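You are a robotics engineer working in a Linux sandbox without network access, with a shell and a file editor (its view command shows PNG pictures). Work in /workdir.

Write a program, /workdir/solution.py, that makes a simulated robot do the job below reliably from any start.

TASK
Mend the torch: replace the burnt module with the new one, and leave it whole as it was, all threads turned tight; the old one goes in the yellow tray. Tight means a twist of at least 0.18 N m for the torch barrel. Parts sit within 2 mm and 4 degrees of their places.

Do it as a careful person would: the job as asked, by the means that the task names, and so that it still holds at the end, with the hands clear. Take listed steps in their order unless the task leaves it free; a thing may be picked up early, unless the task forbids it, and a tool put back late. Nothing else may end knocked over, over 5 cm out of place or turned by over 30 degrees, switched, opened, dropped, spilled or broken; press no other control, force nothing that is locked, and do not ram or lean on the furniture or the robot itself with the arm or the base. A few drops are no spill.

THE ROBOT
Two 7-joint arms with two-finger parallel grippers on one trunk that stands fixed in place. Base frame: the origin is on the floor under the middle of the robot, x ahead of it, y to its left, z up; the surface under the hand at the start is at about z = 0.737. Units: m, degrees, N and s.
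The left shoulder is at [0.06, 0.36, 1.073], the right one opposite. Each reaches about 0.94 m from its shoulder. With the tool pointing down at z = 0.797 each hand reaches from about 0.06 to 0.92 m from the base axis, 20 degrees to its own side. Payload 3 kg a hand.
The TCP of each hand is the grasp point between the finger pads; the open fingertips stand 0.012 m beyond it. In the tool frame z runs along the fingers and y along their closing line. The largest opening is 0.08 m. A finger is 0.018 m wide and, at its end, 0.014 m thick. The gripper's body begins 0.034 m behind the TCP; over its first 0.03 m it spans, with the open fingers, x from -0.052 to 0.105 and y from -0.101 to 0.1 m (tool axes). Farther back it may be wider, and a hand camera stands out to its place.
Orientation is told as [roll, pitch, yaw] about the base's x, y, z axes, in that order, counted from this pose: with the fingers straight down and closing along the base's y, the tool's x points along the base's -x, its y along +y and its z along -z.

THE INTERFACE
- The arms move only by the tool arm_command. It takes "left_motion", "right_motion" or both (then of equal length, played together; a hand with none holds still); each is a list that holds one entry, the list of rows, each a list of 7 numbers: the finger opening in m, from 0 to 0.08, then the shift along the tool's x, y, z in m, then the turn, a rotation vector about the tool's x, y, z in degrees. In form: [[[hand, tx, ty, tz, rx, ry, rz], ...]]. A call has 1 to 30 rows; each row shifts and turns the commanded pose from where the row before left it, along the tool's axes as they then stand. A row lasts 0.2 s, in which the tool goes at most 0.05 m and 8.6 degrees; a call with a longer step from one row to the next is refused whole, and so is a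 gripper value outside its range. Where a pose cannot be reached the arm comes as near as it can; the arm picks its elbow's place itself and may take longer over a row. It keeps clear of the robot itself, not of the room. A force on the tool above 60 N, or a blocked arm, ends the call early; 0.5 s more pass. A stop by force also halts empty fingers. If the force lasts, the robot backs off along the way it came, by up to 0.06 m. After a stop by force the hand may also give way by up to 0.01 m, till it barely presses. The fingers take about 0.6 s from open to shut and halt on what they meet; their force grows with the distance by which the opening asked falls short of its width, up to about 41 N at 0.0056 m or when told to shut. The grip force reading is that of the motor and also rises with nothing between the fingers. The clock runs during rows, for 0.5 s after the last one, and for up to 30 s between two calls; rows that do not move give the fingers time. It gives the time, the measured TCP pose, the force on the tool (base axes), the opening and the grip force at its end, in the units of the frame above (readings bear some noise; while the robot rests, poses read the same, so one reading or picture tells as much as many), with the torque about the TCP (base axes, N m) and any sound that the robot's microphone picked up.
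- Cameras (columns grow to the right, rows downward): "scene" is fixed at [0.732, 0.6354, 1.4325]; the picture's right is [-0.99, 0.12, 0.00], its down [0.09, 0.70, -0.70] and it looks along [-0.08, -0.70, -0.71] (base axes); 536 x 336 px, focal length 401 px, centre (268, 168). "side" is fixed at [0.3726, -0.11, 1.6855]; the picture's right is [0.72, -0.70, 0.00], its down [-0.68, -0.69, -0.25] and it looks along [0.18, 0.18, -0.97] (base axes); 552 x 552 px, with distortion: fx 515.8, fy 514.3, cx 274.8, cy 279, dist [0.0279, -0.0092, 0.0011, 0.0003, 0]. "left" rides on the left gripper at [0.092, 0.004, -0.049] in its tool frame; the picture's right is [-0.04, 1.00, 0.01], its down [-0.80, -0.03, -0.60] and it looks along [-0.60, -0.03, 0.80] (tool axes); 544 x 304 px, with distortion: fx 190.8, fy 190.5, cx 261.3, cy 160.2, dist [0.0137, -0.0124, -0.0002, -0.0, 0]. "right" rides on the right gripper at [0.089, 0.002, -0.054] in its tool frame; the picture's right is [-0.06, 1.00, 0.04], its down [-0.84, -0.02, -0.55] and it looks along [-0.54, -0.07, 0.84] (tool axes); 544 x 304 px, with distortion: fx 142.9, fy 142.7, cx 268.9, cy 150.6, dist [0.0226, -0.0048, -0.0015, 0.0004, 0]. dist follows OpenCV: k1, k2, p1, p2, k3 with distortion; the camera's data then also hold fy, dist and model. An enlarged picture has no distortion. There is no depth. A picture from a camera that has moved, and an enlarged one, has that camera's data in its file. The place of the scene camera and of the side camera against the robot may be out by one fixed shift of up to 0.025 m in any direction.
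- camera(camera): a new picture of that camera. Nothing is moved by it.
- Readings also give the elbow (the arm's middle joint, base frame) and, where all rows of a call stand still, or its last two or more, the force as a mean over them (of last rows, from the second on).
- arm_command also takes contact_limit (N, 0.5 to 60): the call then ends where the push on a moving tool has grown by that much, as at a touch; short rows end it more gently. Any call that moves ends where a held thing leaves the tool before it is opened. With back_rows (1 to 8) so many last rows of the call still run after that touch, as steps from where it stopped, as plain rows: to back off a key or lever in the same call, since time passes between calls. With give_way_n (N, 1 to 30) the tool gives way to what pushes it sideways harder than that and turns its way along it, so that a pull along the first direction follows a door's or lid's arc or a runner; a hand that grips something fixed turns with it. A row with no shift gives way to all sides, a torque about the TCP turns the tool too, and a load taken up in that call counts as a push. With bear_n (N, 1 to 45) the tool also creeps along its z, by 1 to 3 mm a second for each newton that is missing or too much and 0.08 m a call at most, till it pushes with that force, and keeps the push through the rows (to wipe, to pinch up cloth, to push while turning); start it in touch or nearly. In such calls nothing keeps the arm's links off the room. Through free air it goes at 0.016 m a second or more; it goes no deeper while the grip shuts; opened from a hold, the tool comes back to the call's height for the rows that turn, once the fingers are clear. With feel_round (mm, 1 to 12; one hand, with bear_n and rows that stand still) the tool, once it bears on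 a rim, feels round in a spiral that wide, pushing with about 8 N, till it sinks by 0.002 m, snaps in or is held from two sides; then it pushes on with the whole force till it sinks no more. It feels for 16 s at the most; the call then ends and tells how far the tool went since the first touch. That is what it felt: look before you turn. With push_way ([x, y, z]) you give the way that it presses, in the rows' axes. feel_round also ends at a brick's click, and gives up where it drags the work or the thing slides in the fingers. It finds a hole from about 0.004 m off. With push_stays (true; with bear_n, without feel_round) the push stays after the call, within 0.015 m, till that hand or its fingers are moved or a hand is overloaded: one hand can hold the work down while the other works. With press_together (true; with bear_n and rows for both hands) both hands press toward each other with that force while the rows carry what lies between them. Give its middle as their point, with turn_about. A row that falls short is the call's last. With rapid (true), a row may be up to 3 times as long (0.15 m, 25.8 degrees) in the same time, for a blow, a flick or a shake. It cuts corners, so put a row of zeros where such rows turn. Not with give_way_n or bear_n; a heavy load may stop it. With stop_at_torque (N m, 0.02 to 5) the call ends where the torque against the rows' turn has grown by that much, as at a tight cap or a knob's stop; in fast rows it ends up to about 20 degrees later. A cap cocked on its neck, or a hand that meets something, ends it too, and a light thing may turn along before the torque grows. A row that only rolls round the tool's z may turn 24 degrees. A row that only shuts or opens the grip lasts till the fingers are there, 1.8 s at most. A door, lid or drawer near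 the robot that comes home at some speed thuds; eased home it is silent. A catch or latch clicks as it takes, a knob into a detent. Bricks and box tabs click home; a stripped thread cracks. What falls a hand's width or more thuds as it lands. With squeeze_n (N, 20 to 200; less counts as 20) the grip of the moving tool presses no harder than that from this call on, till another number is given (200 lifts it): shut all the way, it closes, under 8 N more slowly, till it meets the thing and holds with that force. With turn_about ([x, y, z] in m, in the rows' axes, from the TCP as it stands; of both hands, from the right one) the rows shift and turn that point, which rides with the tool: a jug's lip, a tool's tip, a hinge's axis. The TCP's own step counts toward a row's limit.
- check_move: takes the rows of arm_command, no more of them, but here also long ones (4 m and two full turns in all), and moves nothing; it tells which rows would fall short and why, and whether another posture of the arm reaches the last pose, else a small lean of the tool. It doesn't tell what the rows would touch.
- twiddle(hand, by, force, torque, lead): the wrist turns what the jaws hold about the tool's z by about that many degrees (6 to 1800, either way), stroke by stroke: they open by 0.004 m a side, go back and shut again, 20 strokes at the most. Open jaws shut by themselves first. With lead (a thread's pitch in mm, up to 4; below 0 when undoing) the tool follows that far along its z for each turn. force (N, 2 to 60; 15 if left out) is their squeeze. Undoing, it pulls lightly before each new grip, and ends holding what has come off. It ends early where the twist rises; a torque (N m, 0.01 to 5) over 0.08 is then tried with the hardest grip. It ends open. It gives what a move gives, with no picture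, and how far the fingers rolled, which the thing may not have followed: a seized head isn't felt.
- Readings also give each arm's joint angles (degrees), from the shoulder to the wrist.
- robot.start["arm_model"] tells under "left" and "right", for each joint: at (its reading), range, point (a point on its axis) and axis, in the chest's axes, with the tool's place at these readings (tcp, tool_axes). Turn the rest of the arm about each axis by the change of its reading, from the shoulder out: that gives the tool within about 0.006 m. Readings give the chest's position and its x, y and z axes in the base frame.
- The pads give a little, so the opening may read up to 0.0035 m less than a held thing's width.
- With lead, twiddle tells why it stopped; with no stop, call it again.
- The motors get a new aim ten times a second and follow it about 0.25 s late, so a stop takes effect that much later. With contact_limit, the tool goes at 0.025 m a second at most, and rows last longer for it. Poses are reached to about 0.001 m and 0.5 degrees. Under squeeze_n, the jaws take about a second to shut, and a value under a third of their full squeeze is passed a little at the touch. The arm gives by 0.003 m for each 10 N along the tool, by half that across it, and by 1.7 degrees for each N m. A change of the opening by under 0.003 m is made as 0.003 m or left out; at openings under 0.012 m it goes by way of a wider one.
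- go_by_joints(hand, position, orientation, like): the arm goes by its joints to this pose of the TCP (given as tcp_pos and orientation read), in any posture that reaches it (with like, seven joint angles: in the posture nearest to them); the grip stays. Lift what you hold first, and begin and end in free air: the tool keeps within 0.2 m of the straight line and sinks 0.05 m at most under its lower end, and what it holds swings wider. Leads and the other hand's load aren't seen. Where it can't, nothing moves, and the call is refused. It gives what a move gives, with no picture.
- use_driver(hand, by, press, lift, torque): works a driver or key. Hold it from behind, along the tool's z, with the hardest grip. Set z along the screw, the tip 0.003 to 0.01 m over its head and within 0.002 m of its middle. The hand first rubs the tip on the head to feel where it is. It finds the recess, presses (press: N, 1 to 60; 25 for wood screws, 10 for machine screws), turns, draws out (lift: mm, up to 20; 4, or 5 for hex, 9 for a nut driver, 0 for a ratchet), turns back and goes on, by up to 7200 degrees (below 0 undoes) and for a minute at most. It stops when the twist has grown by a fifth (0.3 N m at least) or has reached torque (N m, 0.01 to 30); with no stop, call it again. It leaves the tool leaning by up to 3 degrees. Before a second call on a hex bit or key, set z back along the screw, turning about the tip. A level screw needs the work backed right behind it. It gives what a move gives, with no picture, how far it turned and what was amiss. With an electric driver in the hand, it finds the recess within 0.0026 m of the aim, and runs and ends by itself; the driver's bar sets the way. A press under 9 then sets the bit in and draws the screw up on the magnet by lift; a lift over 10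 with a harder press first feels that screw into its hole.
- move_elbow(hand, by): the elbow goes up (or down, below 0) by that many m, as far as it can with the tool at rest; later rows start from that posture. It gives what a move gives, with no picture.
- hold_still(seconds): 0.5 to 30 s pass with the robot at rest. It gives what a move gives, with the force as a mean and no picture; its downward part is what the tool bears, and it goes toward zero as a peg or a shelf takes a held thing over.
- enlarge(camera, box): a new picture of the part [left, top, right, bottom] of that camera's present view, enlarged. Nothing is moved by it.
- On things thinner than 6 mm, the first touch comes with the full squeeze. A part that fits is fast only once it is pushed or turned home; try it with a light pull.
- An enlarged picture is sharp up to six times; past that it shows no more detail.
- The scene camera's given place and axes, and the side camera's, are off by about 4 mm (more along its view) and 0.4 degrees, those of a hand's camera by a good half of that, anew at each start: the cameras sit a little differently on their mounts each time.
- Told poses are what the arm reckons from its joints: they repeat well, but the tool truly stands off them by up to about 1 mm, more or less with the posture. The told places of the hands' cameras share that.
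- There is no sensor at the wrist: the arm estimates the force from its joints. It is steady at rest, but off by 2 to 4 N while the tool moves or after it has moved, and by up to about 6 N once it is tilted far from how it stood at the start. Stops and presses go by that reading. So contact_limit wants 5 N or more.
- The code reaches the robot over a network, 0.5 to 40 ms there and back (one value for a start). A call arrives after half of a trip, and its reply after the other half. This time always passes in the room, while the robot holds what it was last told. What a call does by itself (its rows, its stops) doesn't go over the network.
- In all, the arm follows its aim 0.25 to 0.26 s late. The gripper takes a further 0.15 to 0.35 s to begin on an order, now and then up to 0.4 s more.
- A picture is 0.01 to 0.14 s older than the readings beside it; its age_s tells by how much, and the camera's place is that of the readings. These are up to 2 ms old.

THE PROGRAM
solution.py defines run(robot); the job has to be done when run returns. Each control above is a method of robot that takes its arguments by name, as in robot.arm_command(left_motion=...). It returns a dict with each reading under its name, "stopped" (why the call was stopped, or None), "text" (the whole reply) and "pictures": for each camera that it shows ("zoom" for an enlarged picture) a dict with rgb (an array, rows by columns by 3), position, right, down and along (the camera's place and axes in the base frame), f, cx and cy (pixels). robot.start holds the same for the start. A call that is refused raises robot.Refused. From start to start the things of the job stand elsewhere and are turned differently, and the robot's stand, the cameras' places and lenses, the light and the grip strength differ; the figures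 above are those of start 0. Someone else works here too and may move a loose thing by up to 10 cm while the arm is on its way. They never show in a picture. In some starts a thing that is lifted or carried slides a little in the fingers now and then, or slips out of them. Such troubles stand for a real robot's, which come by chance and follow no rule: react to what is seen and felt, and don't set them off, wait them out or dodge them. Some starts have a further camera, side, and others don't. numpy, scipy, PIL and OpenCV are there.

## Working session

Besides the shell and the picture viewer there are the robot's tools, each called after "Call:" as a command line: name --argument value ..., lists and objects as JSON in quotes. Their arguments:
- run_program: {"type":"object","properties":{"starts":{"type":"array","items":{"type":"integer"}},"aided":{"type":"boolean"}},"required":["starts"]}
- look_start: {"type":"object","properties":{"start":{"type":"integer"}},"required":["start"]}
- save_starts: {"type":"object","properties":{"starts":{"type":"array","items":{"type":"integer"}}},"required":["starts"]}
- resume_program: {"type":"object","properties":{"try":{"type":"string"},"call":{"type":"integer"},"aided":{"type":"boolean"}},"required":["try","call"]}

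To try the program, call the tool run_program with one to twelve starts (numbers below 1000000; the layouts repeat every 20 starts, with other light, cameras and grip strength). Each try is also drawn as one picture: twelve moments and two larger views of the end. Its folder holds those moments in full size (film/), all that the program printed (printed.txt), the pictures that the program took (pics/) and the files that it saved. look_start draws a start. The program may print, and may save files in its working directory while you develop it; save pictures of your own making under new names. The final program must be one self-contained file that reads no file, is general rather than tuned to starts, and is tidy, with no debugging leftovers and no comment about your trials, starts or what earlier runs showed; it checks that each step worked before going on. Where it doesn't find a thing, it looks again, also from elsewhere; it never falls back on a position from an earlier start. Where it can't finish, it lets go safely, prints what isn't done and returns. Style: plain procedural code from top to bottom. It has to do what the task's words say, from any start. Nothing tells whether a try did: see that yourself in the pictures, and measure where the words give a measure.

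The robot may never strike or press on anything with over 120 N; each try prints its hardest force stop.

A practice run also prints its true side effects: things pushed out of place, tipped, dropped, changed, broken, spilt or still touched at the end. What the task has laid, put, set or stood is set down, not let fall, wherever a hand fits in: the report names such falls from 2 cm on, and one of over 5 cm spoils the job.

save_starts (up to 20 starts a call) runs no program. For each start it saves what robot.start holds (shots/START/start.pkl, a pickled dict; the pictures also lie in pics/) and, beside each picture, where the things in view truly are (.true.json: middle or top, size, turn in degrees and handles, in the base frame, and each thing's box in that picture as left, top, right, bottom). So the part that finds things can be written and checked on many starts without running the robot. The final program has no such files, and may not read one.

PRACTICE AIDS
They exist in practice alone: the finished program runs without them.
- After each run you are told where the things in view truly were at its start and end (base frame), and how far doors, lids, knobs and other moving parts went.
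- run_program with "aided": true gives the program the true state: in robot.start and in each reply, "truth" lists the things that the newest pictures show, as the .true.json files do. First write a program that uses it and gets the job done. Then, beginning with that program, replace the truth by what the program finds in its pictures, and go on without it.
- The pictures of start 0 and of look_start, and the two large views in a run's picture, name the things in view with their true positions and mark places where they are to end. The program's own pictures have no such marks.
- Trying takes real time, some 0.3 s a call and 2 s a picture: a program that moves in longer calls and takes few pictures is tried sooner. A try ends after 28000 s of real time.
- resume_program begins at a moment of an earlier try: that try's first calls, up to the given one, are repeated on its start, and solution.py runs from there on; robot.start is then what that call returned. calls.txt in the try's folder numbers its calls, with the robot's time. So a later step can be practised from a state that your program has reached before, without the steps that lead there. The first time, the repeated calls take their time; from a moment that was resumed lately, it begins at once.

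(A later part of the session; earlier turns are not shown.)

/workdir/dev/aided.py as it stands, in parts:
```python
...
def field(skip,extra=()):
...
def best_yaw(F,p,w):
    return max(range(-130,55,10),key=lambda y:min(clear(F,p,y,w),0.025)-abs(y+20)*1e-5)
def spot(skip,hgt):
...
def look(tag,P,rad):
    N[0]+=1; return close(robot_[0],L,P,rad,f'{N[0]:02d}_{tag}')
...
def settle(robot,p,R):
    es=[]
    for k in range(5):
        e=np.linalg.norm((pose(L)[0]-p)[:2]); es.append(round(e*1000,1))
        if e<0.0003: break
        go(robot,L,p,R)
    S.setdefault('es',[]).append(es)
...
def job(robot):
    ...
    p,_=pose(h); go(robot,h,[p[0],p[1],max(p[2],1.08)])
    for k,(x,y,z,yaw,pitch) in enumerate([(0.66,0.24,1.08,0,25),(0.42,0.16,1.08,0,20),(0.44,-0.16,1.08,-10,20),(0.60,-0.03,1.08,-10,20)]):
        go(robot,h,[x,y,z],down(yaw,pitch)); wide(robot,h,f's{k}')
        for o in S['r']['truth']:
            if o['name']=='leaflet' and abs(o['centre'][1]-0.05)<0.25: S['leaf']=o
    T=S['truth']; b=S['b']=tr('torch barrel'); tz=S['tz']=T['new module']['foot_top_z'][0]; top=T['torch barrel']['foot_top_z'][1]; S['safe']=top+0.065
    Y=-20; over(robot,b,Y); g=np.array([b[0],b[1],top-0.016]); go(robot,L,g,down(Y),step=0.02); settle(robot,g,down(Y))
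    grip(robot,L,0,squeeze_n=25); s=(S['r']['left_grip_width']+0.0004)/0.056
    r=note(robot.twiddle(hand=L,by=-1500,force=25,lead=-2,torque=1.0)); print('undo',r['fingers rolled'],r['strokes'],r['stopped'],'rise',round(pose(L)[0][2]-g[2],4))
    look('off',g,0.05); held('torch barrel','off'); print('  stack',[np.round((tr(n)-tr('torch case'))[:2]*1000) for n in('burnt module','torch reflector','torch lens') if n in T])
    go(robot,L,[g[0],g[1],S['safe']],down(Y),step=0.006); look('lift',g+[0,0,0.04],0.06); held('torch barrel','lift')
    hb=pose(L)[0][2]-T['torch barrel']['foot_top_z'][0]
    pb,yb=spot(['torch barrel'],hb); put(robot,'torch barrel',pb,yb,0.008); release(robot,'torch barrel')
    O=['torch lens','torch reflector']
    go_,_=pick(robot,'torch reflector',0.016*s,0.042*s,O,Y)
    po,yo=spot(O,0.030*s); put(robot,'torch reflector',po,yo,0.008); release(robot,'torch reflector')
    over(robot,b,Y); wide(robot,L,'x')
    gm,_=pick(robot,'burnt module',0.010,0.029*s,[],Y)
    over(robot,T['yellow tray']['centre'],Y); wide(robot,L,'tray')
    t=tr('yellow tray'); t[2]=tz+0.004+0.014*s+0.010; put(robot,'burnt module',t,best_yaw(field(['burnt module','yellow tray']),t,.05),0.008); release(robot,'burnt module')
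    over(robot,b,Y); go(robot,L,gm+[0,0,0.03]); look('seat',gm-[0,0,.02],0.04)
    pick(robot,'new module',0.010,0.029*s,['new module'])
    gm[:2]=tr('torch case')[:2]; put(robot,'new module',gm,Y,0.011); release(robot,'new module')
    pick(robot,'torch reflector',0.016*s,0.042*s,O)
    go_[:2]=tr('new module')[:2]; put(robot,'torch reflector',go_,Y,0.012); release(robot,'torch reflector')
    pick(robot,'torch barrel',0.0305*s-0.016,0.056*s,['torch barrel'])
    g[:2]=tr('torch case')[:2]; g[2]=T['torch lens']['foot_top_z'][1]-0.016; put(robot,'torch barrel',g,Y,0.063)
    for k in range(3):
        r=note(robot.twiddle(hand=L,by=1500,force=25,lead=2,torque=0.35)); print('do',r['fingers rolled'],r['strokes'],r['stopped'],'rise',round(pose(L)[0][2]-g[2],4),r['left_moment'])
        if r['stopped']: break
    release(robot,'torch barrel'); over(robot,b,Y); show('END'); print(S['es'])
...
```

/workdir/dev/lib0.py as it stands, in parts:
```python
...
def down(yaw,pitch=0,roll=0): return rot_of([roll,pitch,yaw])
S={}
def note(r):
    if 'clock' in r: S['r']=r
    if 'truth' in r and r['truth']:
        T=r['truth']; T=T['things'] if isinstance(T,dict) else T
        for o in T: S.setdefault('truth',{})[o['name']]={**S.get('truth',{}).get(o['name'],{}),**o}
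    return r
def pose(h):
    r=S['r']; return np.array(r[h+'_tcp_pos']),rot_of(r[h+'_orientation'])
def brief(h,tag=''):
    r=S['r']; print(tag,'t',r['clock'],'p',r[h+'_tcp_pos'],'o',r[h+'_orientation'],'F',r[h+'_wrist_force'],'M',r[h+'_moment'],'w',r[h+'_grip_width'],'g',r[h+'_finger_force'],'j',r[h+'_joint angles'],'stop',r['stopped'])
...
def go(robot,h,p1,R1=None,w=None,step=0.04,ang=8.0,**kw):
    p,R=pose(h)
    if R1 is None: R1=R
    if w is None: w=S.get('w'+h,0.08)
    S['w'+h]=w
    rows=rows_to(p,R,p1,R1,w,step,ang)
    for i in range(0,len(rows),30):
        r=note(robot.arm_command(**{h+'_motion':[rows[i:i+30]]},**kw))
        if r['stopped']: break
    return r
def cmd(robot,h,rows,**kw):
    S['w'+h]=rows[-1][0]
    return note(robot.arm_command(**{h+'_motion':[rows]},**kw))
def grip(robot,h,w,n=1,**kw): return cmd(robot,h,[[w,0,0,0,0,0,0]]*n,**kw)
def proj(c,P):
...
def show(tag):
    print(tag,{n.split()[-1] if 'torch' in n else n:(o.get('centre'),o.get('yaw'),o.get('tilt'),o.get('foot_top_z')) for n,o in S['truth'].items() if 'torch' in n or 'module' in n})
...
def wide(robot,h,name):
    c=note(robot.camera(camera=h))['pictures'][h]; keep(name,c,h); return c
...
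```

```bash
cd /workdir; cat runs/009_start3/log.txt | sed 's/np.float64//g' | cut -c1-400
```

```text
undo -840.0 6 None rise 0.0067
  off t91.3 z0.0917 rel [ 0.4 -0.5 15.7] tilt 0 w 0.0689 g 0.0 F [-0.6, 0.7, -0.9]  []
  stack [array([0., 0.]), array([0., 1.]), array([-1.,  1.])]
  lift t95.0 z0.1656 rel [-0.5 -0.6 27.6] tilt 1 w 0.0533 g 23.0 F [-0.4, 0.7, -2.6]  []
  over t97.5 z0.1654 rel [-0.3 -0.4 27.4] tilt 1 w 0.0533 g 22.7 F [0.9, -0.3, -1.5]  []
  hover t98.9 z0.0955 rel [ 0.1  0.1 25.5] tilt 0 w 0.0533 g 23.7 F [-4.3, 2.6, 26.1]  []
  touch 35.3 t105.8 z0.0929 rel [ 0.4  1.1 22.9] tilt 0 w 0.0536 g 23.8 F [-0.1, 0.4, 0.7] stopped in row 3 (left hand): the force on the tool changed by as much []
  placed torch barrel [0.   0.   0.07] 0
  grip torch reflector t113.5 z0.0850 rel [ 0.1  0.  15. ] tilt 0 w 0.0533 g 23.2 F [-1.1, 0.9, 0.0]  []
  lift t115.2 z0.1155 rel [ 0.9  0.3 15.5] tilt 0 w 0.0533 g 23.3 F [-0.6, 0.3, -2.3]  []
  over t118.5 z0.1659 rel [ 0.2 -0.3 15.9] tilt 0 w 0.0533 g 23.4 F [-1.0, -0.1, -0.1]  []
  hover t120.3 z0.0864 rel [ 1.4 -0.4 -4.6] tilt 0 w 0.053 g 21.9 F [-1.2, 0.1, 2.7] stopped in row 6 (left hand): the force on the tool passed its limit a []
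  touch 57.2 t127.8 z0.0862 rel [ 2.8  0.2 -4.8] tilt 0 w 0.0528 g 21.9 F [-0.8, 0.8, 6.9] stopped in row 3 (left hand): the force on the tool changed by as much []
  placed torch reflector [-0.001  0.     0.091] 0
  grip burnt module t143.3 z0.1330 rel [ 13.5 -23.3  60.4] tilt 0 w 0.0 g 1.8 F [0.1, 2.3, 10.0]  []
  lift t144.9 z0.1326 rel [ 13.8 -23.7  61. ] tilt 0 w 0.0 g 1.5 F [4.6, -4.7, 48.1]  []
  over t148.8 z0.1663 rel [-112.1   17.3   92.8] tilt 0 w 0.0 g 0.2 F [0.0, 0.1, -0.4]  []
  hover t150.5 z0.0551 rel [-110.1   17.   -17.5] tilt 0 w 0.0 g 0.2 F [-0.9, -0.3, -0.5]  []
LOST {'new module': ([0.508, -0.08, 0.748], 92.0, 0, [0.734, 0.761]), 'reflector': ([0.521, 0.072, 0.825], -136.0, 0, [0.811, 0.838]), 'lens': ([0.52, 0.071, 0.841], -142.0, 0, [0.833, 0.85]), 'barrel': ([0.521, 0.073, 0.825], -34.0, 0, [0.796, 0.855]), 'burnt module': ([0.521, 0.072, 0.807], -136.0, 0, [0.793, 0.82]), 'case': ([0.521, 0.073, 0.778], -120.0, 0, [0.755, 0.801])}
```

```bash
cd /workdir && python3 - <<'E'
s=open('dev/aided.py').read()
s=s.replace("""    r=note(robot.twiddle(hand=L,by=-1500,force=25,lead=-2,torque=1.0)); print('undo',r['fingers rolled'],r['strokes'],r['stopped'],'rise',round(pose(L)[0][2]-g[2],4))
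""","""    for k in range(4):
        r=note(robot.twiddle(hand=L,by=-1500,force=25,lead=-2,torque=1.0)); print('undo',r['fingers rolled'],r['strokes'],r['stopped'],'rise',round(pose(L)[0][2]-g[2],4),r['left_orientation'])
        if r['stopped']: break
    if 'come off' not in r['stopped']: raise StopIteration
""")
s=s.replace("go(robot,L,[g[0],g[1],S['safe']],down(Y),step=0.006)","go(robot,L,[g[0],g[1],S['safe']],down(S['r']['left_orientation'][2]),step=0.006)")
open('dev/aided.py','w').write(s)
s=open('dev/lib0.py').read()
s=s.replace("        if r['stopped']: break\n","        if r['stopped']:\n            if 'contact_limit' not in kw:\n                brief(h,'UNEXPECTED'); note(robot.hold_still(seconds=2)); wide(robot,h,'lost'); show('after'); print([l for l in r['text'].split('\\n') if not l.startswith(('left_','right_','chest'))]); raise StopIteration\n            break\n")
open('dev/lib0.py','w').write(s)
E
cat dev/lib0.py dev/aided.py > solution.py
```

```text
(no output)
```

Call:
run_program --starts '[3,5,6]' --aided true

```text
start 3: the program ran to its end; ended at 58 s after 29 calls; force stops 1, the hardest at 72 N; side effects: hl case was pushed out of place; hl barrel is still touched; picture: runs/010_start3/film.png
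truly, at the start (base frame, m): new module middle [0.508, -0.08, 0.748], turned 92.0 degrees; torch reflector middle [0.516, 0.059, 0.809], turned -90.0 degrees; torch lens middle [0.516, 0.059, 0.826], turned -90.0 degrees; torch barrel middle [0.516, 0.059, 0.805], turned -90.0 degrees; burnt module middle [0.516, 0.059, 0.791], turned -90.0 degrees; yellow tray top [0.41, 0.055, 0.738], turned 113.0 degrees; tumbler middle [0.515, 0.282, 0.78], turned -13.0 degrees; tea jar middle [0.752, -0.348, 0.785], turned -133.0 degrees; leaflet middle [0.701, 0.019, 0.867], turned -98.0 degrees; flat brown box lid flap middle [0.504, -0.328, 0.736], turned to 0.0 degrees (shut 90.0, open 0.0); torch case middle [0.516, 0.059, 0.763], turned -90.0 degrees; flat brown box right lid wing middle [0.612, -0.419, 0.736], turned to 0.0 degrees (shut 90.0, open 0.0); flat brown box lid middle [0.504, -0.422, 0.736], turned to 0.0 degrees (shut 90.0, open 0.0); yellow tray middle [0.41, 0.055, 0.744], turned 113.0 degrees; flat brown box left lid wing middle [0.396, -0.418, 0.736], turned to 0.0 degrees (shut 90.0, open 0.0); flat brown box right back ear middle [0.621, -0.521, 0.736], turned to 0.0 degrees (shut 90.0, open 0.0)
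truly, at the end (base frame, m): new module middle [0.508, -0.08, 0.748], turned 92.0 degrees; torch reflector middle [0.389, 0.199, 0.804], turned 148.0 degrees; torch lens middle [0.389, 0.199, 0.82], turned 148.0 degrees; torch barrel middle [0.389, 0.198, 0.801], turned 86.0 degrees; burnt module middle [0.39, 0.198, 0.785], turned 148.0 degrees; yellow tray top [0.41, 0.055, 0.738], turned 113.0 degrees; torch case middle [0.389, 0.198, 0.757], turned 147.0 degrees; tumbler middle [0.515, 0.282, 0.78], turned -13.0 degrees; yellow tray middle [0.41, 0.055, 0.744], turned 113.0 degrees; leaflet middle [0.701, 0.019, 0.867], turned -98.0 degrees; flat brown box left back ear middle [0.386, -0.52, 0.736], turned to 0.0 degrees (shut 90.0, open 0.0); flat brown box left side middle [0.385, -0.622, 0.736], turned to 0.0 degrees (shut 90.0, open 0.0); flat brown box left lid wing middle [0.396, -0.418, 0.736], turned to 0.0 degrees (shut 90.0, open 0.0); flat brown box back wall middle [0.504, -0.52, 0.736], turned to -0.0 degrees (shut 90.0, open 0.0); flat brown box middle [0.503, -0.623, 0.736], turned 0.0 degrees; flat brown box left front ear middle [0.385, -0.728, 0.736], turned to -0.0 degrees (shut 90.0, open 0.0)
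truly, parts that move: flat brown box lid flap turns from 90 (shut) to 0 (open) degrees: 0 at the start, 0 to 0 on the way, 0 at the end; flat brown box right lid wing turns from 90 (shut) to 0 (open) degrees: 0 at the start, 0 to 0 on the way, 0 at the end; flat brown box lid turns from 90 (shut) to 0 (open) degrees: 0 at the start, 0 to 0 on the way, 0 at the end; flat brown box left lid wing turns from 90 (shut) to 0 (open) degrees: 0 at the start, 0 to 0 on the way, 0 at the end; flat brown box right back ear turns from 90 (shut) to 0 (open) degrees: 0 at the start, 0 to 0 on the way, 0 at the end; flat brown box left back ear turns from 90 (shut) to 0 (open) degrees: 0 at the start, 0 to 0 on the way, 0 at the end; flat brown box left side turns from 90 (shut) to 0 (open) degrees: 0 at the start, 0 to 0 on the way, 0 at the end; flat brown box back wall turns from 90 (shut) to 0 (open) degrees: -0 at the start, -0 to -0 on the way, -0 at the end
LOST

start 5: the program ran to its end; ended at 210 s after 114 calls; force stops 1, the hardest at 62 N; side effects: hl module is still touched; picture: runs/010_start5/film.png
truly, at the start (base frame, m): new module middle [0.388, 0.141, 0.76], turned -121.0 degrees; torch reflector middle [0.493, 0.186, 0.824], turned -86.0 degrees; torch lens middle [0.493, 0.186, 0.84], turned -86.0 degrees; torch barrel middle [0.493, 0.186, 0.819], turned -86.0 degrees; burnt module middle [0.493, 0.186, 0.805], turned -86.0 degrees; yellow tray top [0.492, -0.012, 0.75], turned -113.0 degrees; tumbler middle [0.416, 0.406, 0.792], turned -42.0 degrees; wire middle [0.391, 0.572, 0.841], turned to 0.0 degrees (shut 0.0, open 80.0); wire middle [0.392, 0.572, 0.816], turned to 0.0 degrees (shut 0.0, open 80.0); wire middle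 [0.389, 0.601, 0.841], turned to 0.0 degrees (shut 0.0, open 80.0); torch case middle [0.493, 0.186, 0.775], turned -86.0 degrees; red lock peg middle [0.396, 0.543, 0.768], turned -86.0 degrees; yellow tray middle [0.492, -0.012, 0.757], turned -113.0 degrees; wire middle [0.39, 0.601, 0.816], turned to 0.0 degrees (shut 0.0, open 80.0); thick yellow wire middle [0.393, 0.572, 0.778], turned -86.0 degrees; flat brown box lid flap middle [0.507, -0.2, 0.748], turned to 0.0 degrees (shut 90.0, open 0.0)
truly, at the end (base frame, m): new module middle [0.498, 0.185, 0.832], turned -121.0 degrees; torch reflector middle [0.492, -0.013, 0.764], turned -86.0 degrees; torch lens middle [0.483, 0.306, 0.755], turned -166.0 degrees; torch barrel middle [0.344, -0.013, 0.777], turned -86.0 degrees; burnt module middle [0.492, 0.186, 0.805], turned -86.0 degrees; yellow tray top [0.492, -0.012, 0.75], turned -113.0 degrees; torch case middle [0.493, 0.186, 0.775], turned -86.0 degrees; yellow tray middle [0.492, -0.012, 0.757], turned -113.0 degrees; leaflet middle [0.722, 0.184, 0.879], turned -77.0 degrees; tumbler middle [0.416, 0.406, 0.792], turned -42.0 degrees; red lock peg middle [0.396, 0.543, 0.768], turned -86.0 degrees; flat brown box left front ear middle [0.415, -0.607, 0.748], turned to -0.0 degrees (shut 90.0, open 0.0); flat brown box left side middle [0.408, -0.502, 0.748], turned to 0.0 degrees (shut 90.0, open 0.0); flat brown box lid flap middle [0.507, -0.2, 0.748], turned to 0.0 degrees (shut 90.0, open 0.0); flat brown box left back ear middle [0.402, -0.4, 0.748], turned to 0.0 degrees (shut 90.0, open 0.0); flat brown box front wall middle [0.532, -0.598, 0.748], turned to -0.0 degrees (shut 90.0, open 0.0)
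truly, parts that move: wire turns from 0 (shut) to 80 (open) degrees: 0 at the start, 0 to 0 on the way, 0 at the end; wire turns from 0 (shut) to 80 (open) degrees: 0 at the start, 0 to 0 on the way, 0 at the end; wire turns from 0 (shut) to 80 (open) degrees: 0 at the start, 0 to 0 on the way, 0 at the end; wire turns from 0 (shut) to 80 (open) degrees: 0 at the start, 0 to 0 on the way, 0 at the end; flat brown box lid flap turns from 90 (shut) to 0 (open) degrees: 0 at the start, 0 to 0 on the way, 0 at the end; wire turns from 0 (shut) to 80 (open) degrees: 0 at the start, 0 to 0 on the way, 0 at the end; wire turns from 0 (shut) to 80 (open) degrees: 0 at the start, 0 to 0 on the way, 0 at the end; flat brown box left front ear turns from 90 (shut) to 0 (open) degrees: -0 at the start, -0 to -0 on the way, -0 at the end
LOST

start 6: the program ran to its end; ended at 212 s after 122 calls; force stops 1, the hardest at 69 N; side effects: hl reflector on the floor; hl scrap was pushed out of place; hl module is still touched; picture: runs/010_start6/film.png
truly, at the start (base frame, m): new module middle [0.47, -0.047, 0.744], turned 2.0 degrees; torch reflector middle [0.519, 0.051, 0.803], turned -84.0 degrees; torch lens middle [0.519, 0.051, 0.819], turned -84.0 degrees; torch barrel middle [0.519, 0.051, 0.799], turned -84.0 degrees; yellow tray top [0.402, -0.124, 0.734], turned 11.0 degrees; tumbler middle [0.594, -0.246, 0.776], turned -55.0 degrees; flat brown box lid flap middle [0.548, -0.335, 0.732], turned to 0.0 degrees (shut 90.0, open 0.0); wire middle [0.408, 0.439, 0.813], turned to -0.0 degrees (shut 0.0, open 80.0); wire middle [0.405, 0.464, 0.813], turned to -0.0 degrees (shut 0.0, open 80.0); wire middle [0.407, 0.439, 0.791], turned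 to 0.0 degrees (shut 0.0, open 80.0); torch case middle [0.519, 0.051, 0.758], turned -84.0 degrees; leaflet middle [0.744, 0.026, 0.863], turned -72.0 degrees; flat brown box lid middle [0.557, -0.428, 0.732], turned to 0.0 degrees (shut 90.0, open 0.0); yellow tray middle [0.402, -0.124, 0.741], turned 11.0 degrees; wire middle [0.405, 0.464, 0.791], turned to 0.0 degrees (shut 0.0, open 80.0); red lock peg middle [0.408, 0.414, 0.75], turned -84.0 degrees
truly, at the end (base frame, m): new module middle [0.522, 0.05, 0.811], turned 59.0 degrees; torch reflector middle [0.872, -0.196, 0.004], turned 149.0 degrees; torch lens middle [0.51, 0.19, 0.739], turned -104.0 degrees; torch barrel middle [0.388, 0.092, 0.759], turned -86.0 degrees; burnt module middle [0.519, 0.052, 0.785], turned -84.0 degrees; yellow tray top [0.419, 0.008, 0.734], turned -7.0 degrees; torch case middle [0.52, 0.051, 0.758], turned -84.0 degrees; yellow tray middle [0.419, 0.008, 0.741], turned -7.0 degrees; leaflet middle [0.744, 0.026, 0.863], turned -72.0 degrees; tumbler middle [0.594, -0.246, 0.776], turned -55.0 degrees; red lock peg middle [0.408, 0.414, 0.75], turned -84.0 degrees; flat brown box lid flap middle [0.548, -0.335, 0.732], turned to 0.0 degrees (shut 90.0, open 0.0); flat brown box left back ear middle [0.45, -0.538, 0.732], turned to 0.0 degrees (shut 90.0, open 0.0); wire middle [0.408, 0.439, 0.813], turned to -0.0 degrees (shut 0.0, open 80.0); flat brown box left side middle [0.46, -0.64, 0.732], turned to 0.0 degrees (shut 90.0, open 0.0); thick yellow wire middle [0.406, 0.439, 0.758], turned -84.0 degrees
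truly, parts that move: flat brown box lid flap turns from 90 (shut) to 0 (open) degrees: 0 at the start, 0 to 0 on the way, 0 at the end; wire turns from 0 (shut) to 80 (open) degrees: -0 at the start, -0 to -0 on the way, -0 at the end; wire turns from 0 (shut) to 80 (open) degrees: -0 at the start, -0 to -0 on the way, -0 at the end; wire turns from 0 (shut) to 80 (open) degrees: 0 at the start, 0 to 0 on the way, 0 at the end; flat brown box lid turns from 90 (shut) to 0 (open) degrees: 0 at the start, 0 to 0 on the way, 0 at the end; wire turns from 0 (shut) to 80 (open) degrees: 0 at the start, 0 to 0 on the way, 0 at the end; flat brown box left back ear turns from 90 (shut) to 0 (open) degrees: 0 at the start, 0 to 0 on the way, 0 at the end; flat brown box left side turns from 90 (shut) to 0 (open) degrees: 0 at the start, 0 to 0 on the way, 0 at the end
LOST
```

```bash
cd /workdir; cat runs/010_start3/log.txt | sed 's/np.float64//g; s/stopped in row.*changed by as much/TOUCH/' | cut -c1-600; for i in 5 6; do echo == $i; grep -v -E '^  (grip|lift|over|hover)' runs/010_start$i/log.txt | sed 's/np.float64//g; s/stopped in row.*changed by as much/TOUCH/'| cut -c1-600; done
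```

```text
undo -300.0 3 it has come off its thread and is still held rise 0.0072 [0.5, 0.1, 100.2]
  off t45.0 z0.0922 rel [-0.7 -0.1 14.2] tilt 0 w 0.0538 g 23.0 F [0.7, 0.2, -3.2] it has come off its thread and is still held []
  stack [array([0., 0.]), array([0., 0.]), array([0., 0.])]
  lift t48.2 z0.1660 rel [-0.9 -0.5 14. ] tilt 0 w 0.0538 g 23.0 F [-0.4, 0.4, -2.4]  []
  over t52.5 z0.1671 rel [-1.4 -0.2 15.1] tilt 0 w 0.0538 g 23.2 F [0.1, 0.1, -1.7]  []
  hover t54.0 z0.0786 rel [ 0.1 -0.  11.6] tilt 0 w 0.0538 g 23.0 F [0.5, 2.6, 27.0]  []
UNEXPECTED t 55.3 p [0.3879, 0.1989, 0.7962] o [0.1, -0.4, -20.4] F [-0.8, -0.2, 2.8] M [0.09, -0.03, -0.04] w 0.0536 g 21.7 j [73.1, 14.3, -36.9, 158.7, 41.6, 12.5, -24.2] stop stopped in row 3 (left hand): the force on the tool passed its limit at 72 N (the readings are from after the stop); the commanded pose is now the measured one
after {'new module': ([0.508, -0.08, 0.748], 92.0, 0, [0.734, 0.761]), 'reflector': ([0.389, 0.199, 0.804], 148.0, 0, [0.79, 0.817]), 'lens': ([0.389, 0.199, 0.82], 148.0, 0, [0.811, 0.829]), 'barrel': ([0.389, 0.198, 0.801], 86.0, 0, [0.772, 0.831]), 'burnt module': ([0.39, 0.198, 0.785], 148.0, 0, [0.772, 0.799]), 'case': ([0.389, 0.198, 0.757], 147.0, 0, [0.734, 0.78])}
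['clock: 55.3', "left joints allow a turn about the tool's z of: [260.0, -160.0]", 'stops so far: 1, the hardest at 72 N', 'stopped in row 3 (left hand): the force on the tool passed its limit at 72 N (the readings are from after the stop); the commanded pose is now the measured one']
== 5
undo -820.0 6 None rise 0.0053 [1.0, 0.1, 79.9]
undo -360.0 3 it has come off its thread and is still held rise 0.0129 [0.7, 0.1, 80.0]
  off t121.3 z0.1009 rel [-0.2  0.4 16.9] tilt 2 w 0.0554 g 21.0 F [-0.6, -0.6, 0.0] it has come off its thread and is still held []
  stack [array([0., 0.]), array([0., 0.]), array([ 0., -1.])]
  touch -0.1 t132.7 z0.0476 rel [-0.4 -0.1 16.6] tilt 1 w 0.0554 g 22.3 F [-1.1, -1.2, 0.4] TOUCH []
  placed torch barrel [-0.149 -0.199  0.031] 0
  touch -4.3 t157.3 z0.0256 rel [-116.6   31.   -52.7] tilt 0 w 0.0415 g 22.1 F [-1.5, -0.1, -0.1]  []
  placed torch reflector [0.    0.    0.078] 0
  touch -5.9 t181.8 z0.0221 rel [ 66.5 186.1 -36.8] tilt 0 w 0.0413 g 21.8 F [-1.1, -2.9, -0.7]  []
  placed burnt module [0.    0.    0.059] 0
UNEXPECTED t 207.7 p [0.4978, 0.1849, 0.8357] o [0.2, -0.4, -19.7] F [-1.0, -1.9, 2.8] M [0.13, -0.14, 0.04] w 0.0281 g 18.6 j [24.7, 13.4, -2.7, 143.1, 0.9, 23.1, 1.6] stop stopped in row 1 (left hand): the force on the tool passed its limit at 62 N (the readings are from after the stop); the commanded pose is now the measured one
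after {'new module': ([0.498, 0.185, 0.832], -121.0, 5, [0.817, 0.847]), 'reflector': ([0.492, -0.013, 0.764], -86.0, 0, [0.75, 0.778]), 'lens': ([0.483, 0.306, 0.755], -166.0, 0, [0.746, 0.764]), 'barrel': ([0.344, -0.013, 0.777], -86.0, 0, [0.746, 0.807]), 'burnt module': ([0.492, 0.186, 0.805], -86.0, 0, [0.791, 0.818]), 'case': ([0.493, 0.186, 0.775], -86.0, 0, [0.752, 0.799])}
['clock: 207.7', "left joints allow a turn about the tool's z of: [250.0, -160.0]", 'stops so far: 1, the hardest at 62 N', 'stopped in row 1 (left hand): the force on the tool passed its limit at 62 N (the readings are from after the stop); the commanded pose is now the measured one']
== 6
undo -840.0 6 None rise 0.007 [-0.4, 0.2, 101.0]
undo -360.0 3 it has come off its thread and is still held rise 0.014 [-0.2, 0.1, 101.0]
  off t118.6 z0.0960 rel [-0.1  0.8 16. ] tilt 1 w 0.052 g 22.1 F [-0.3, -2.5, -0.3] it has come off its thread and is still held []
  stack [array([0., 1.]), array([0., 1.])]
  touch 0.3 t130.5 z0.0450 rel [ 1.1 -0.5 16. ] tilt 1 w 0.052 g 22.7 F [-0.2, 0.1, 1.1] TOUCH []
  placed torch barrel [-0.131  0.04   0.029] 0
  touch -4.8 t155.1 z0.0233 rel [-96.3 -99.3 -51.1] tilt 0 w 0.039 g 21.5 F [-0.6, -0.5, -0.6]  []
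  placed torch reflector [0.    0.001 0.073] 0
  touch -5.3 t182.2 z0.0218 rel [-50.2 204.7 -32. ] tilt 0 w 0.039 g 22.3 F [0.1, -0.8, 0.2]  []
  placed burnt module [0.    0.    0.055] 0
UNEXPECTED t 209.5 p [0.5222, 0.0503, 0.8145] o [-0.3, -0.4, -20.1] F [-0.9, -1.6, 2.4] M [0.16, -0.03, 0.05] w 0.0263 g 25.4 j [69.3, 31.8, -33.7, 124.1, 33.2, 32.6, -9.0] stop stopped in row 1 (left hand): the force on the tool passed its limit at 69 N (the readings are from after the stop); the commanded pose is now the measured one
after {'new module': ([0.522, 0.05, 0.811], 59.0, 0, [0.798, 0.824]), 'reflector': ([0.872, -0.196, 0.004], 149.0, 0, [-0.01, 0.017]), 'lens': ([0.51, 0.19, 0.739], -104.0, 0, [0.73, 0.747]), 'barrel': ([0.388, 0.092, 0.759], -86.0, 0, [0.73, 0.787]), 'case': ([0.52, 0.051, 0.758], -84.0, 0, [0.736, 0.78]), 'burnt module': ([0.519, 0.052, 0.785], -84.0, 0, [0.772, 0.798])}
['clock: 209.5', "left joints allow a turn about the tool's z of: [260.0, -140.0]", 'stops so far: 1, the hardest at 69 N', 'stopped in row 1 (left hand): the force on the tool passed its limit at 69 N (the readings are from after the stop); the commanded pose is now the measured one']
```

```bash
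cd /workdir && python3 - <<'E'
s=open('dev/aided.py').read()
a=s.index("    for k in range(4):\n        r=note(robot.twiddle(hand=L,by=-1500"); b=s.index("    look('off'")
s=s[:a]+"""    wo=0.056*s+0.012
    for k in range(9):
        grip(robot,L,wo); yaw=S['r']['left_orientation'][2]
        cmd(robot,L,[[wo,0,0,0,0,0,(yaw+100)/7]]*7); gg=g+[0,0,min(k*0.002*150/360,0.006)]; go(robot,L,gg,down(-100)); look('stroke',g,0.045)
        grip(robot,L,0); cmd(robot,L,[[0,0,0,0,0,0,-15]]*10); look('stroked',g,0.045); r=S['r']
        print('undo',np.round((pose(L)[0]-gg)*1000,1),r['left_orientation'],r['left_wrist_force'],r['left_moment'][2],T['torch barrel']['yaw'],T['torch barrel']['tilt'],round(T['torch barrel']['foot_top_z'][1]-top,3))
    grip(robot,L,wo); go(robot,L,gg,down(Y)); settle(robot,gg,down(Y)); look('loose',g,0.05); grip(robot,L,0); look('before',g-[0,0,.03],0.05); go(robot,L,gg+[0,0,.005],step=0.002); look('after',g-[0,0,.03],0.05)
"""+s[b:]
s=s.replace("'torch reflector',0.016*s","'torch reflector',0.002").replace("spot(O,0.030*s)","spot(O,0.014*s+0.002)")
s=s.replace("t,best_yaw(field(['burnt module','yellow tray']),t,.05),0.008)","t,(T['yellow tray']['yaw']+90+125)%180-125,0.008)")
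s=s.replace("print('do',r['fingers rolled']","look('tw',g,0.05); print('do',T['torch barrel']['yaw'],T['torch barrel']['tilt'],round(T['torch barrel']['foot_top_z'][1]-top,3),r['fingers rolled']")
open('dev/aided.py','w').write(s)
E
cat dev/lib0.py dev/aided.py > solution.py
```

```text
(no output)
```

Call:
run_program --starts '[3,5,6]' --aided true

```text
start 3: the program ran to its end; ended at 322 s after 246 calls; force stops 0; side effects: none; picture: runs/011_start3/film.png
truly, at the start (base frame, m): new module middle [0.508, -0.08, 0.748], turned 92.0 degrees; torch reflector middle [0.516, 0.059, 0.809], turned -90.0 degrees; torch lens middle [0.516, 0.059, 0.826], turned -90.0 degrees; torch barrel middle [0.516, 0.059, 0.805], turned -90.0 degrees; burnt module middle [0.516, 0.059, 0.791], turned -90.0 degrees; yellow tray top [0.41, 0.055, 0.738], turned 113.0 degrees; tumbler middle [0.515, 0.282, 0.78], turned -13.0 degrees; tea jar middle [0.752, -0.348, 0.785], turned -133.0 degrees; leaflet middle [0.701, 0.019, 0.867], turned -98.0 degrees; flat brown box lid flap middle [0.504, -0.328, 0.736], turned to 0.0 degrees (shut 90.0, open 0.0); torch case middle [0.516, 0.059, 0.763], turned -90.0 degrees; flat brown box right lid wing middle [0.612, -0.419, 0.736], turned to 0.0 degrees (shut 90.0, open 0.0); flat brown box lid middle [0.504, -0.422, 0.736], turned to 0.0 degrees (shut 90.0, open 0.0); yellow tray middle [0.41, 0.055, 0.744], turned 113.0 degrees; flat brown box left lid wing middle [0.396, -0.418, 0.736], turned to 0.0 degrees (shut 90.0, open 0.0); flat brown box right back ear middle [0.621, -0.521, 0.736], turned to 0.0 degrees (shut 90.0, open 0.0)
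truly, at the end (base frame, m): new module middle [0.516, 0.058, 0.791], turned 120.0 degrees; torch reflector middle [0.517, 0.058, 0.809], turned -93.0 degrees; torch lens middle [0.517, 0.058, 0.826], turned -90.0 degrees; torch barrel middle [0.516, 0.058, 0.805], turned -104.0 degrees; burnt module middle [0.41, 0.055, 0.751], turned -47.0 degrees; yellow tray top [0.41, 0.055, 0.738], turned 113.0 degrees; torch case middle [0.516, 0.058, 0.763], turned -90.0 degrees; yellow tray middle [0.41, 0.055, 0.744], turned 113.0 degrees; leaflet middle [0.701, 0.019, 0.867], turned -98.0 degrees; tumbler middle [0.515, 0.282, 0.78], turned -13.0 degrees; flat brown box left back ear middle [0.386, -0.52, 0.736], turned to 0.0 degrees (shut 90.0, open 0.0); flat brown box left side middle [0.385, -0.622, 0.736], turned to 0.0 degrees (shut 90.0, open 0.0); flat brown box left lid wing middle [0.396, -0.418, 0.736], turned to 0.0 degrees (shut 90.0, open 0.0); flat brown box back wall middle [0.504, -0.52, 0.736], turned to -0.0 degrees (shut 90.0, open 0.0); flat brown box middle [0.503, -0.623, 0.736], turned 0.0 degrees; flat brown box lid flap middle [0.504, -0.328, 0.736], turned to 0.0 degrees (shut 90.0, open 0.0)
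truly, parts that move: flat brown box lid flap turns from 90 (shut) to 0 (open) degrees: 0 at the start, 0 to 0 on the way, 0 at the end; flat brown box right lid wing turns from 90 (shut) to 0 (open) degrees: 0 at the start, 0 to 0 on the way, 0 at the end; flat brown box lid turns from 90 (shut) to 0 (open) degrees: 0 at the start, 0 to 0 on the way, 0 at the end; flat brown box left lid wing turns from 90 (shut) to 0 (open) degrees: 0 at the start, 0 to 0 on the way, 0 at the end; flat brown box right back ear turns from 90 (shut) to 0 (open) degrees: 0 at the start, 0 to 0 on the way, 0 at the end; flat brown box left back ear turns from 90 (shut) to 0 (open) degrees: 0 at the start, 0 to 0 on the way, 0 at the end; flat brown box left side turns from 90 (shut) to 0 (open) degrees: 0 at the start, 0 to 0 on the way, 0 at the end; flat brown box back wall turns from 90 (shut) to 0 (open) degrees: -0 at the start, -0 to -0 on the way, -0 at the end

start 5: the program ran to its end; ended at 334 s after 253 calls; force stops 0; side effects: none; picture: runs/011_start5/film.png
truly, at the start (base frame, m): new module middle [0.388, 0.141, 0.76], turned -121.0 degrees; torch reflector middle [0.493, 0.186, 0.824], turned -86.0 degrees; torch lens middle [0.493, 0.186, 0.84], turned -86.0 degrees; torch barrel middle [0.493, 0.186, 0.819], turned -86.0 degrees; burnt module middle [0.493, 0.186, 0.805], turned -86.0 degrees; yellow tray top [0.492, -0.012, 0.75], turned -113.0 degrees; tumbler middle [0.416, 0.406, 0.792], turned -42.0 degrees; wire middle [0.391, 0.572, 0.841], turned to 0.0 degrees (shut 0.0, open 80.0); wire middle [0.392, 0.572, 0.816], turned to 0.0 degrees (shut 0.0, open 80.0); wire middle [0.389, 0.601, 0.841], turned to 0.0 degrees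 (shut 0.0, open 80.0); torch case middle [0.493, 0.186, 0.775], turned -86.0 degrees; red lock peg middle [0.396, 0.543, 0.768], turned -86.0 degrees; yellow tray middle [0.492, -0.012, 0.757], turned -113.0 degrees; wire middle [0.39, 0.601, 0.816], turned to 0.0 degrees (shut 0.0, open 80.0); thick yellow wire middle [0.393, 0.572, 0.778], turned -86.0 degrees; flat brown box lid flap middle [0.507, -0.2, 0.748], turned to 0.0 degrees (shut 90.0, open 0.0)
truly, at the end (base frame, m): new module middle [0.494, 0.187, 0.805], turned -131.0 degrees; torch reflector middle [0.494, 0.187, 0.824], turned -86.0 degrees; torch lens middle [0.494, 0.187, 0.84], turned -84.0 degrees; torch barrel middle [0.493, 0.186, 0.819], turned -131.0 degrees; burnt module middle [0.493, -0.012, 0.764], turned -89.0 degrees; yellow tray top [0.492, -0.012, 0.75], turned -113.0 degrees; torch case middle [0.493, 0.186, 0.775], turned -86.0 degrees; leaflet middle [0.722, 0.184, 0.879], turned -77.0 degrees; yellow tray middle [0.492, -0.012, 0.757], turned -113.0 degrees; tumbler middle [0.416, 0.406, 0.792], turned -42.0 degrees; flat brown box left front ear middle [0.415, -0.607, 0.748], turned to -0.0 degrees (shut 90.0, open 0.0); flat brown box left side middle [0.408, -0.502, 0.748], turned to 0.0 degrees (shut 90.0, open 0.0); red lock peg middle [0.396, 0.543, 0.768], turned -86.0 degrees; flat brown box left back ear middle [0.402, -0.4, 0.748], turned to 0.0 degrees (shut 90.0, open 0.0); flat brown box front wall middle [0.532, -0.598, 0.748], turned to -0.0 degrees (shut 90.0, open 0.0); flat brown box middle [0.526, -0.495, 0.748], turned 4.0 degrees
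truly, parts that move: wire turns from 0 (shut) to 80 (open) degrees: 0 at the start, 0 to 0 on the way, 0 at the end; wire turns from 0 (shut) to 80 (open) degrees: 0 at the start, 0 to 0 on the way, 0 at the end; wire turns from 0 (shut) to 80 (open) degrees: 0 at the start, 0 to 0 on the way, 0 at the end; wire turns from 0 (shut) to 80 (open) degrees: 0 at the start, 0 to 0 on the way, 0 at the end; flat brown box lid flap turns from 90 (shut) to 0 (open) degrees: 0 at the start, 0 to 0 on the way, 0 at the end; wire turns from 0 (shut) to 80 (open) degrees: 0 at the start, 0 to 0 on the way, 0 at the end; wire turns from 0 (shut) to 80 (open) degrees: 0 at the start, 0 to 0 on the way, 0 at the end; flat brown box left front ear turns from 90 (shut) to 0 (open) degrees: -0 at the start, -0 to -0 on the way, -0 at the end

start 6: the program ran to its end; ended at 328 s after 263 calls; force stops 0; side effects: none; picture: runs/011_start6/film.png
truly, at the start (base frame, m): new module middle [0.47, -0.047, 0.744], turned 2.0 degrees; torch reflector middle [0.519, 0.051, 0.803], turned -84.0 degrees; torch lens middle [0.519, 0.051, 0.819], turned -84.0 degrees; torch barrel middle [0.519, 0.051, 0.799], turned -84.0 degrees; yellow tray top [0.402, -0.124, 0.734], turned 11.0 degrees; tumbler middle [0.594, -0.246, 0.776], turned -55.0 degrees; flat brown box lid flap middle [0.548, -0.335, 0.732], turned to 0.0 degrees (shut 90.0, open 0.0); wire middle [0.408, 0.439, 0.813], turned to -0.0 degrees (shut 0.0, open 80.0); wire middle [0.405, 0.464, 0.813], turned to -0.0 degrees (shut 0.0, open 80.0); wire middle [0.407, 0.439, 0.791], turned to 0.0 degrees (shut 0.0, open 80.0); torch case middle [0.519, 0.051, 0.758], turned -84.0 degrees; leaflet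 middle [0.744, 0.026, 0.863], turned -72.0 degrees; flat brown box lid middle [0.557, -0.428, 0.732], turned to 0.0 degrees (shut 90.0, open 0.0); yellow tray middle [0.402, -0.124, 0.741], turned 11.0 degrees; wire middle [0.405, 0.464, 0.791], turned to 0.0 degrees (shut 0.0, open 80.0); red lock peg middle [0.408, 0.414, 0.75], turned -84.0 degrees
truly, at the end (base frame, m): new module middle [0.52, 0.051, 0.785], turned -66.0 degrees; torch reflector middle [0.52, 0.051, 0.803], turned -83.0 degrees; torch lens middle [0.519, 0.051, 0.819], turned -83.0 degrees; torch barrel middle [0.519, 0.051, 0.799], turned -118.0 degrees; burnt module middle [0.401, -0.125, 0.747], turned -142.0 degrees; yellow tray top [0.402, -0.124, 0.734], turned 11.0 degrees; torch case middle [0.519, 0.051, 0.758], turned -84.0 degrees; leaflet middle [0.744, 0.026, 0.863], turned -72.0 degrees; yellow tray middle [0.402, -0.124, 0.741], turned 11.0 degrees; tumbler middle [0.594, -0.246, 0.776], turned -55.0 degrees; flat brown box left back ear middle [0.45, -0.538, 0.732], turned to 0.0 degrees (shut 90.0, open 0.0); red lock peg middle [0.408, 0.414, 0.75], turned -84.0 degrees; flat brown box left side middle [0.46, -0.64, 0.732], turned to 0.0 degrees (shut 90.0, open 0.0); wire middle [0.408, 0.439, 0.813], turned to -0.0 degrees (shut 0.0, open 80.0); flat brown box left lid wing middle [0.449, -0.436, 0.732], turned to 0.0 degrees (shut 90.0, open 0.0); flat brown box lid flap middle [0.548, -0.335, 0.732], turned to 0.0 degrees (shut 90.0, open 0.0)
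truly, parts that move: flat brown box lid flap turns from 90 (shut) to 0 (open) degrees: 0 at the start, 0 to 0 on the way, 0 at the end; wire turns from 0 (shut) to 80 (open) degrees: -0 at the start, -0 to -0 on the way, -0 at the end; wire turns from 0 (shut) to 80 (open) degrees: -0 at the start, -0 to -0 on the way, -0 at the end; wire turns from 0 (shut) to 80 (open) degrees: 0 at the start, 0 to 0 on the way, 0 at the end; flat brown box lid turns from 90 (shut) to 0 (open) degrees: 0 at the start, 0 to 0 on the way, 0 at the end; wire turns from 0 (shut) to 80 (open) degrees: 0 at the start, 0 to 0 on the way, 0 at the end; flat brown box left back ear turns from 90 (shut) to 0 (open) degrees: 0 at the start, 0 to 0 on the way, 0 at the end; flat brown box left side turns from 90 (shut) to 0 (open) degrees: 0 at the start, 0 to 0 on the way, 0 at the end
```

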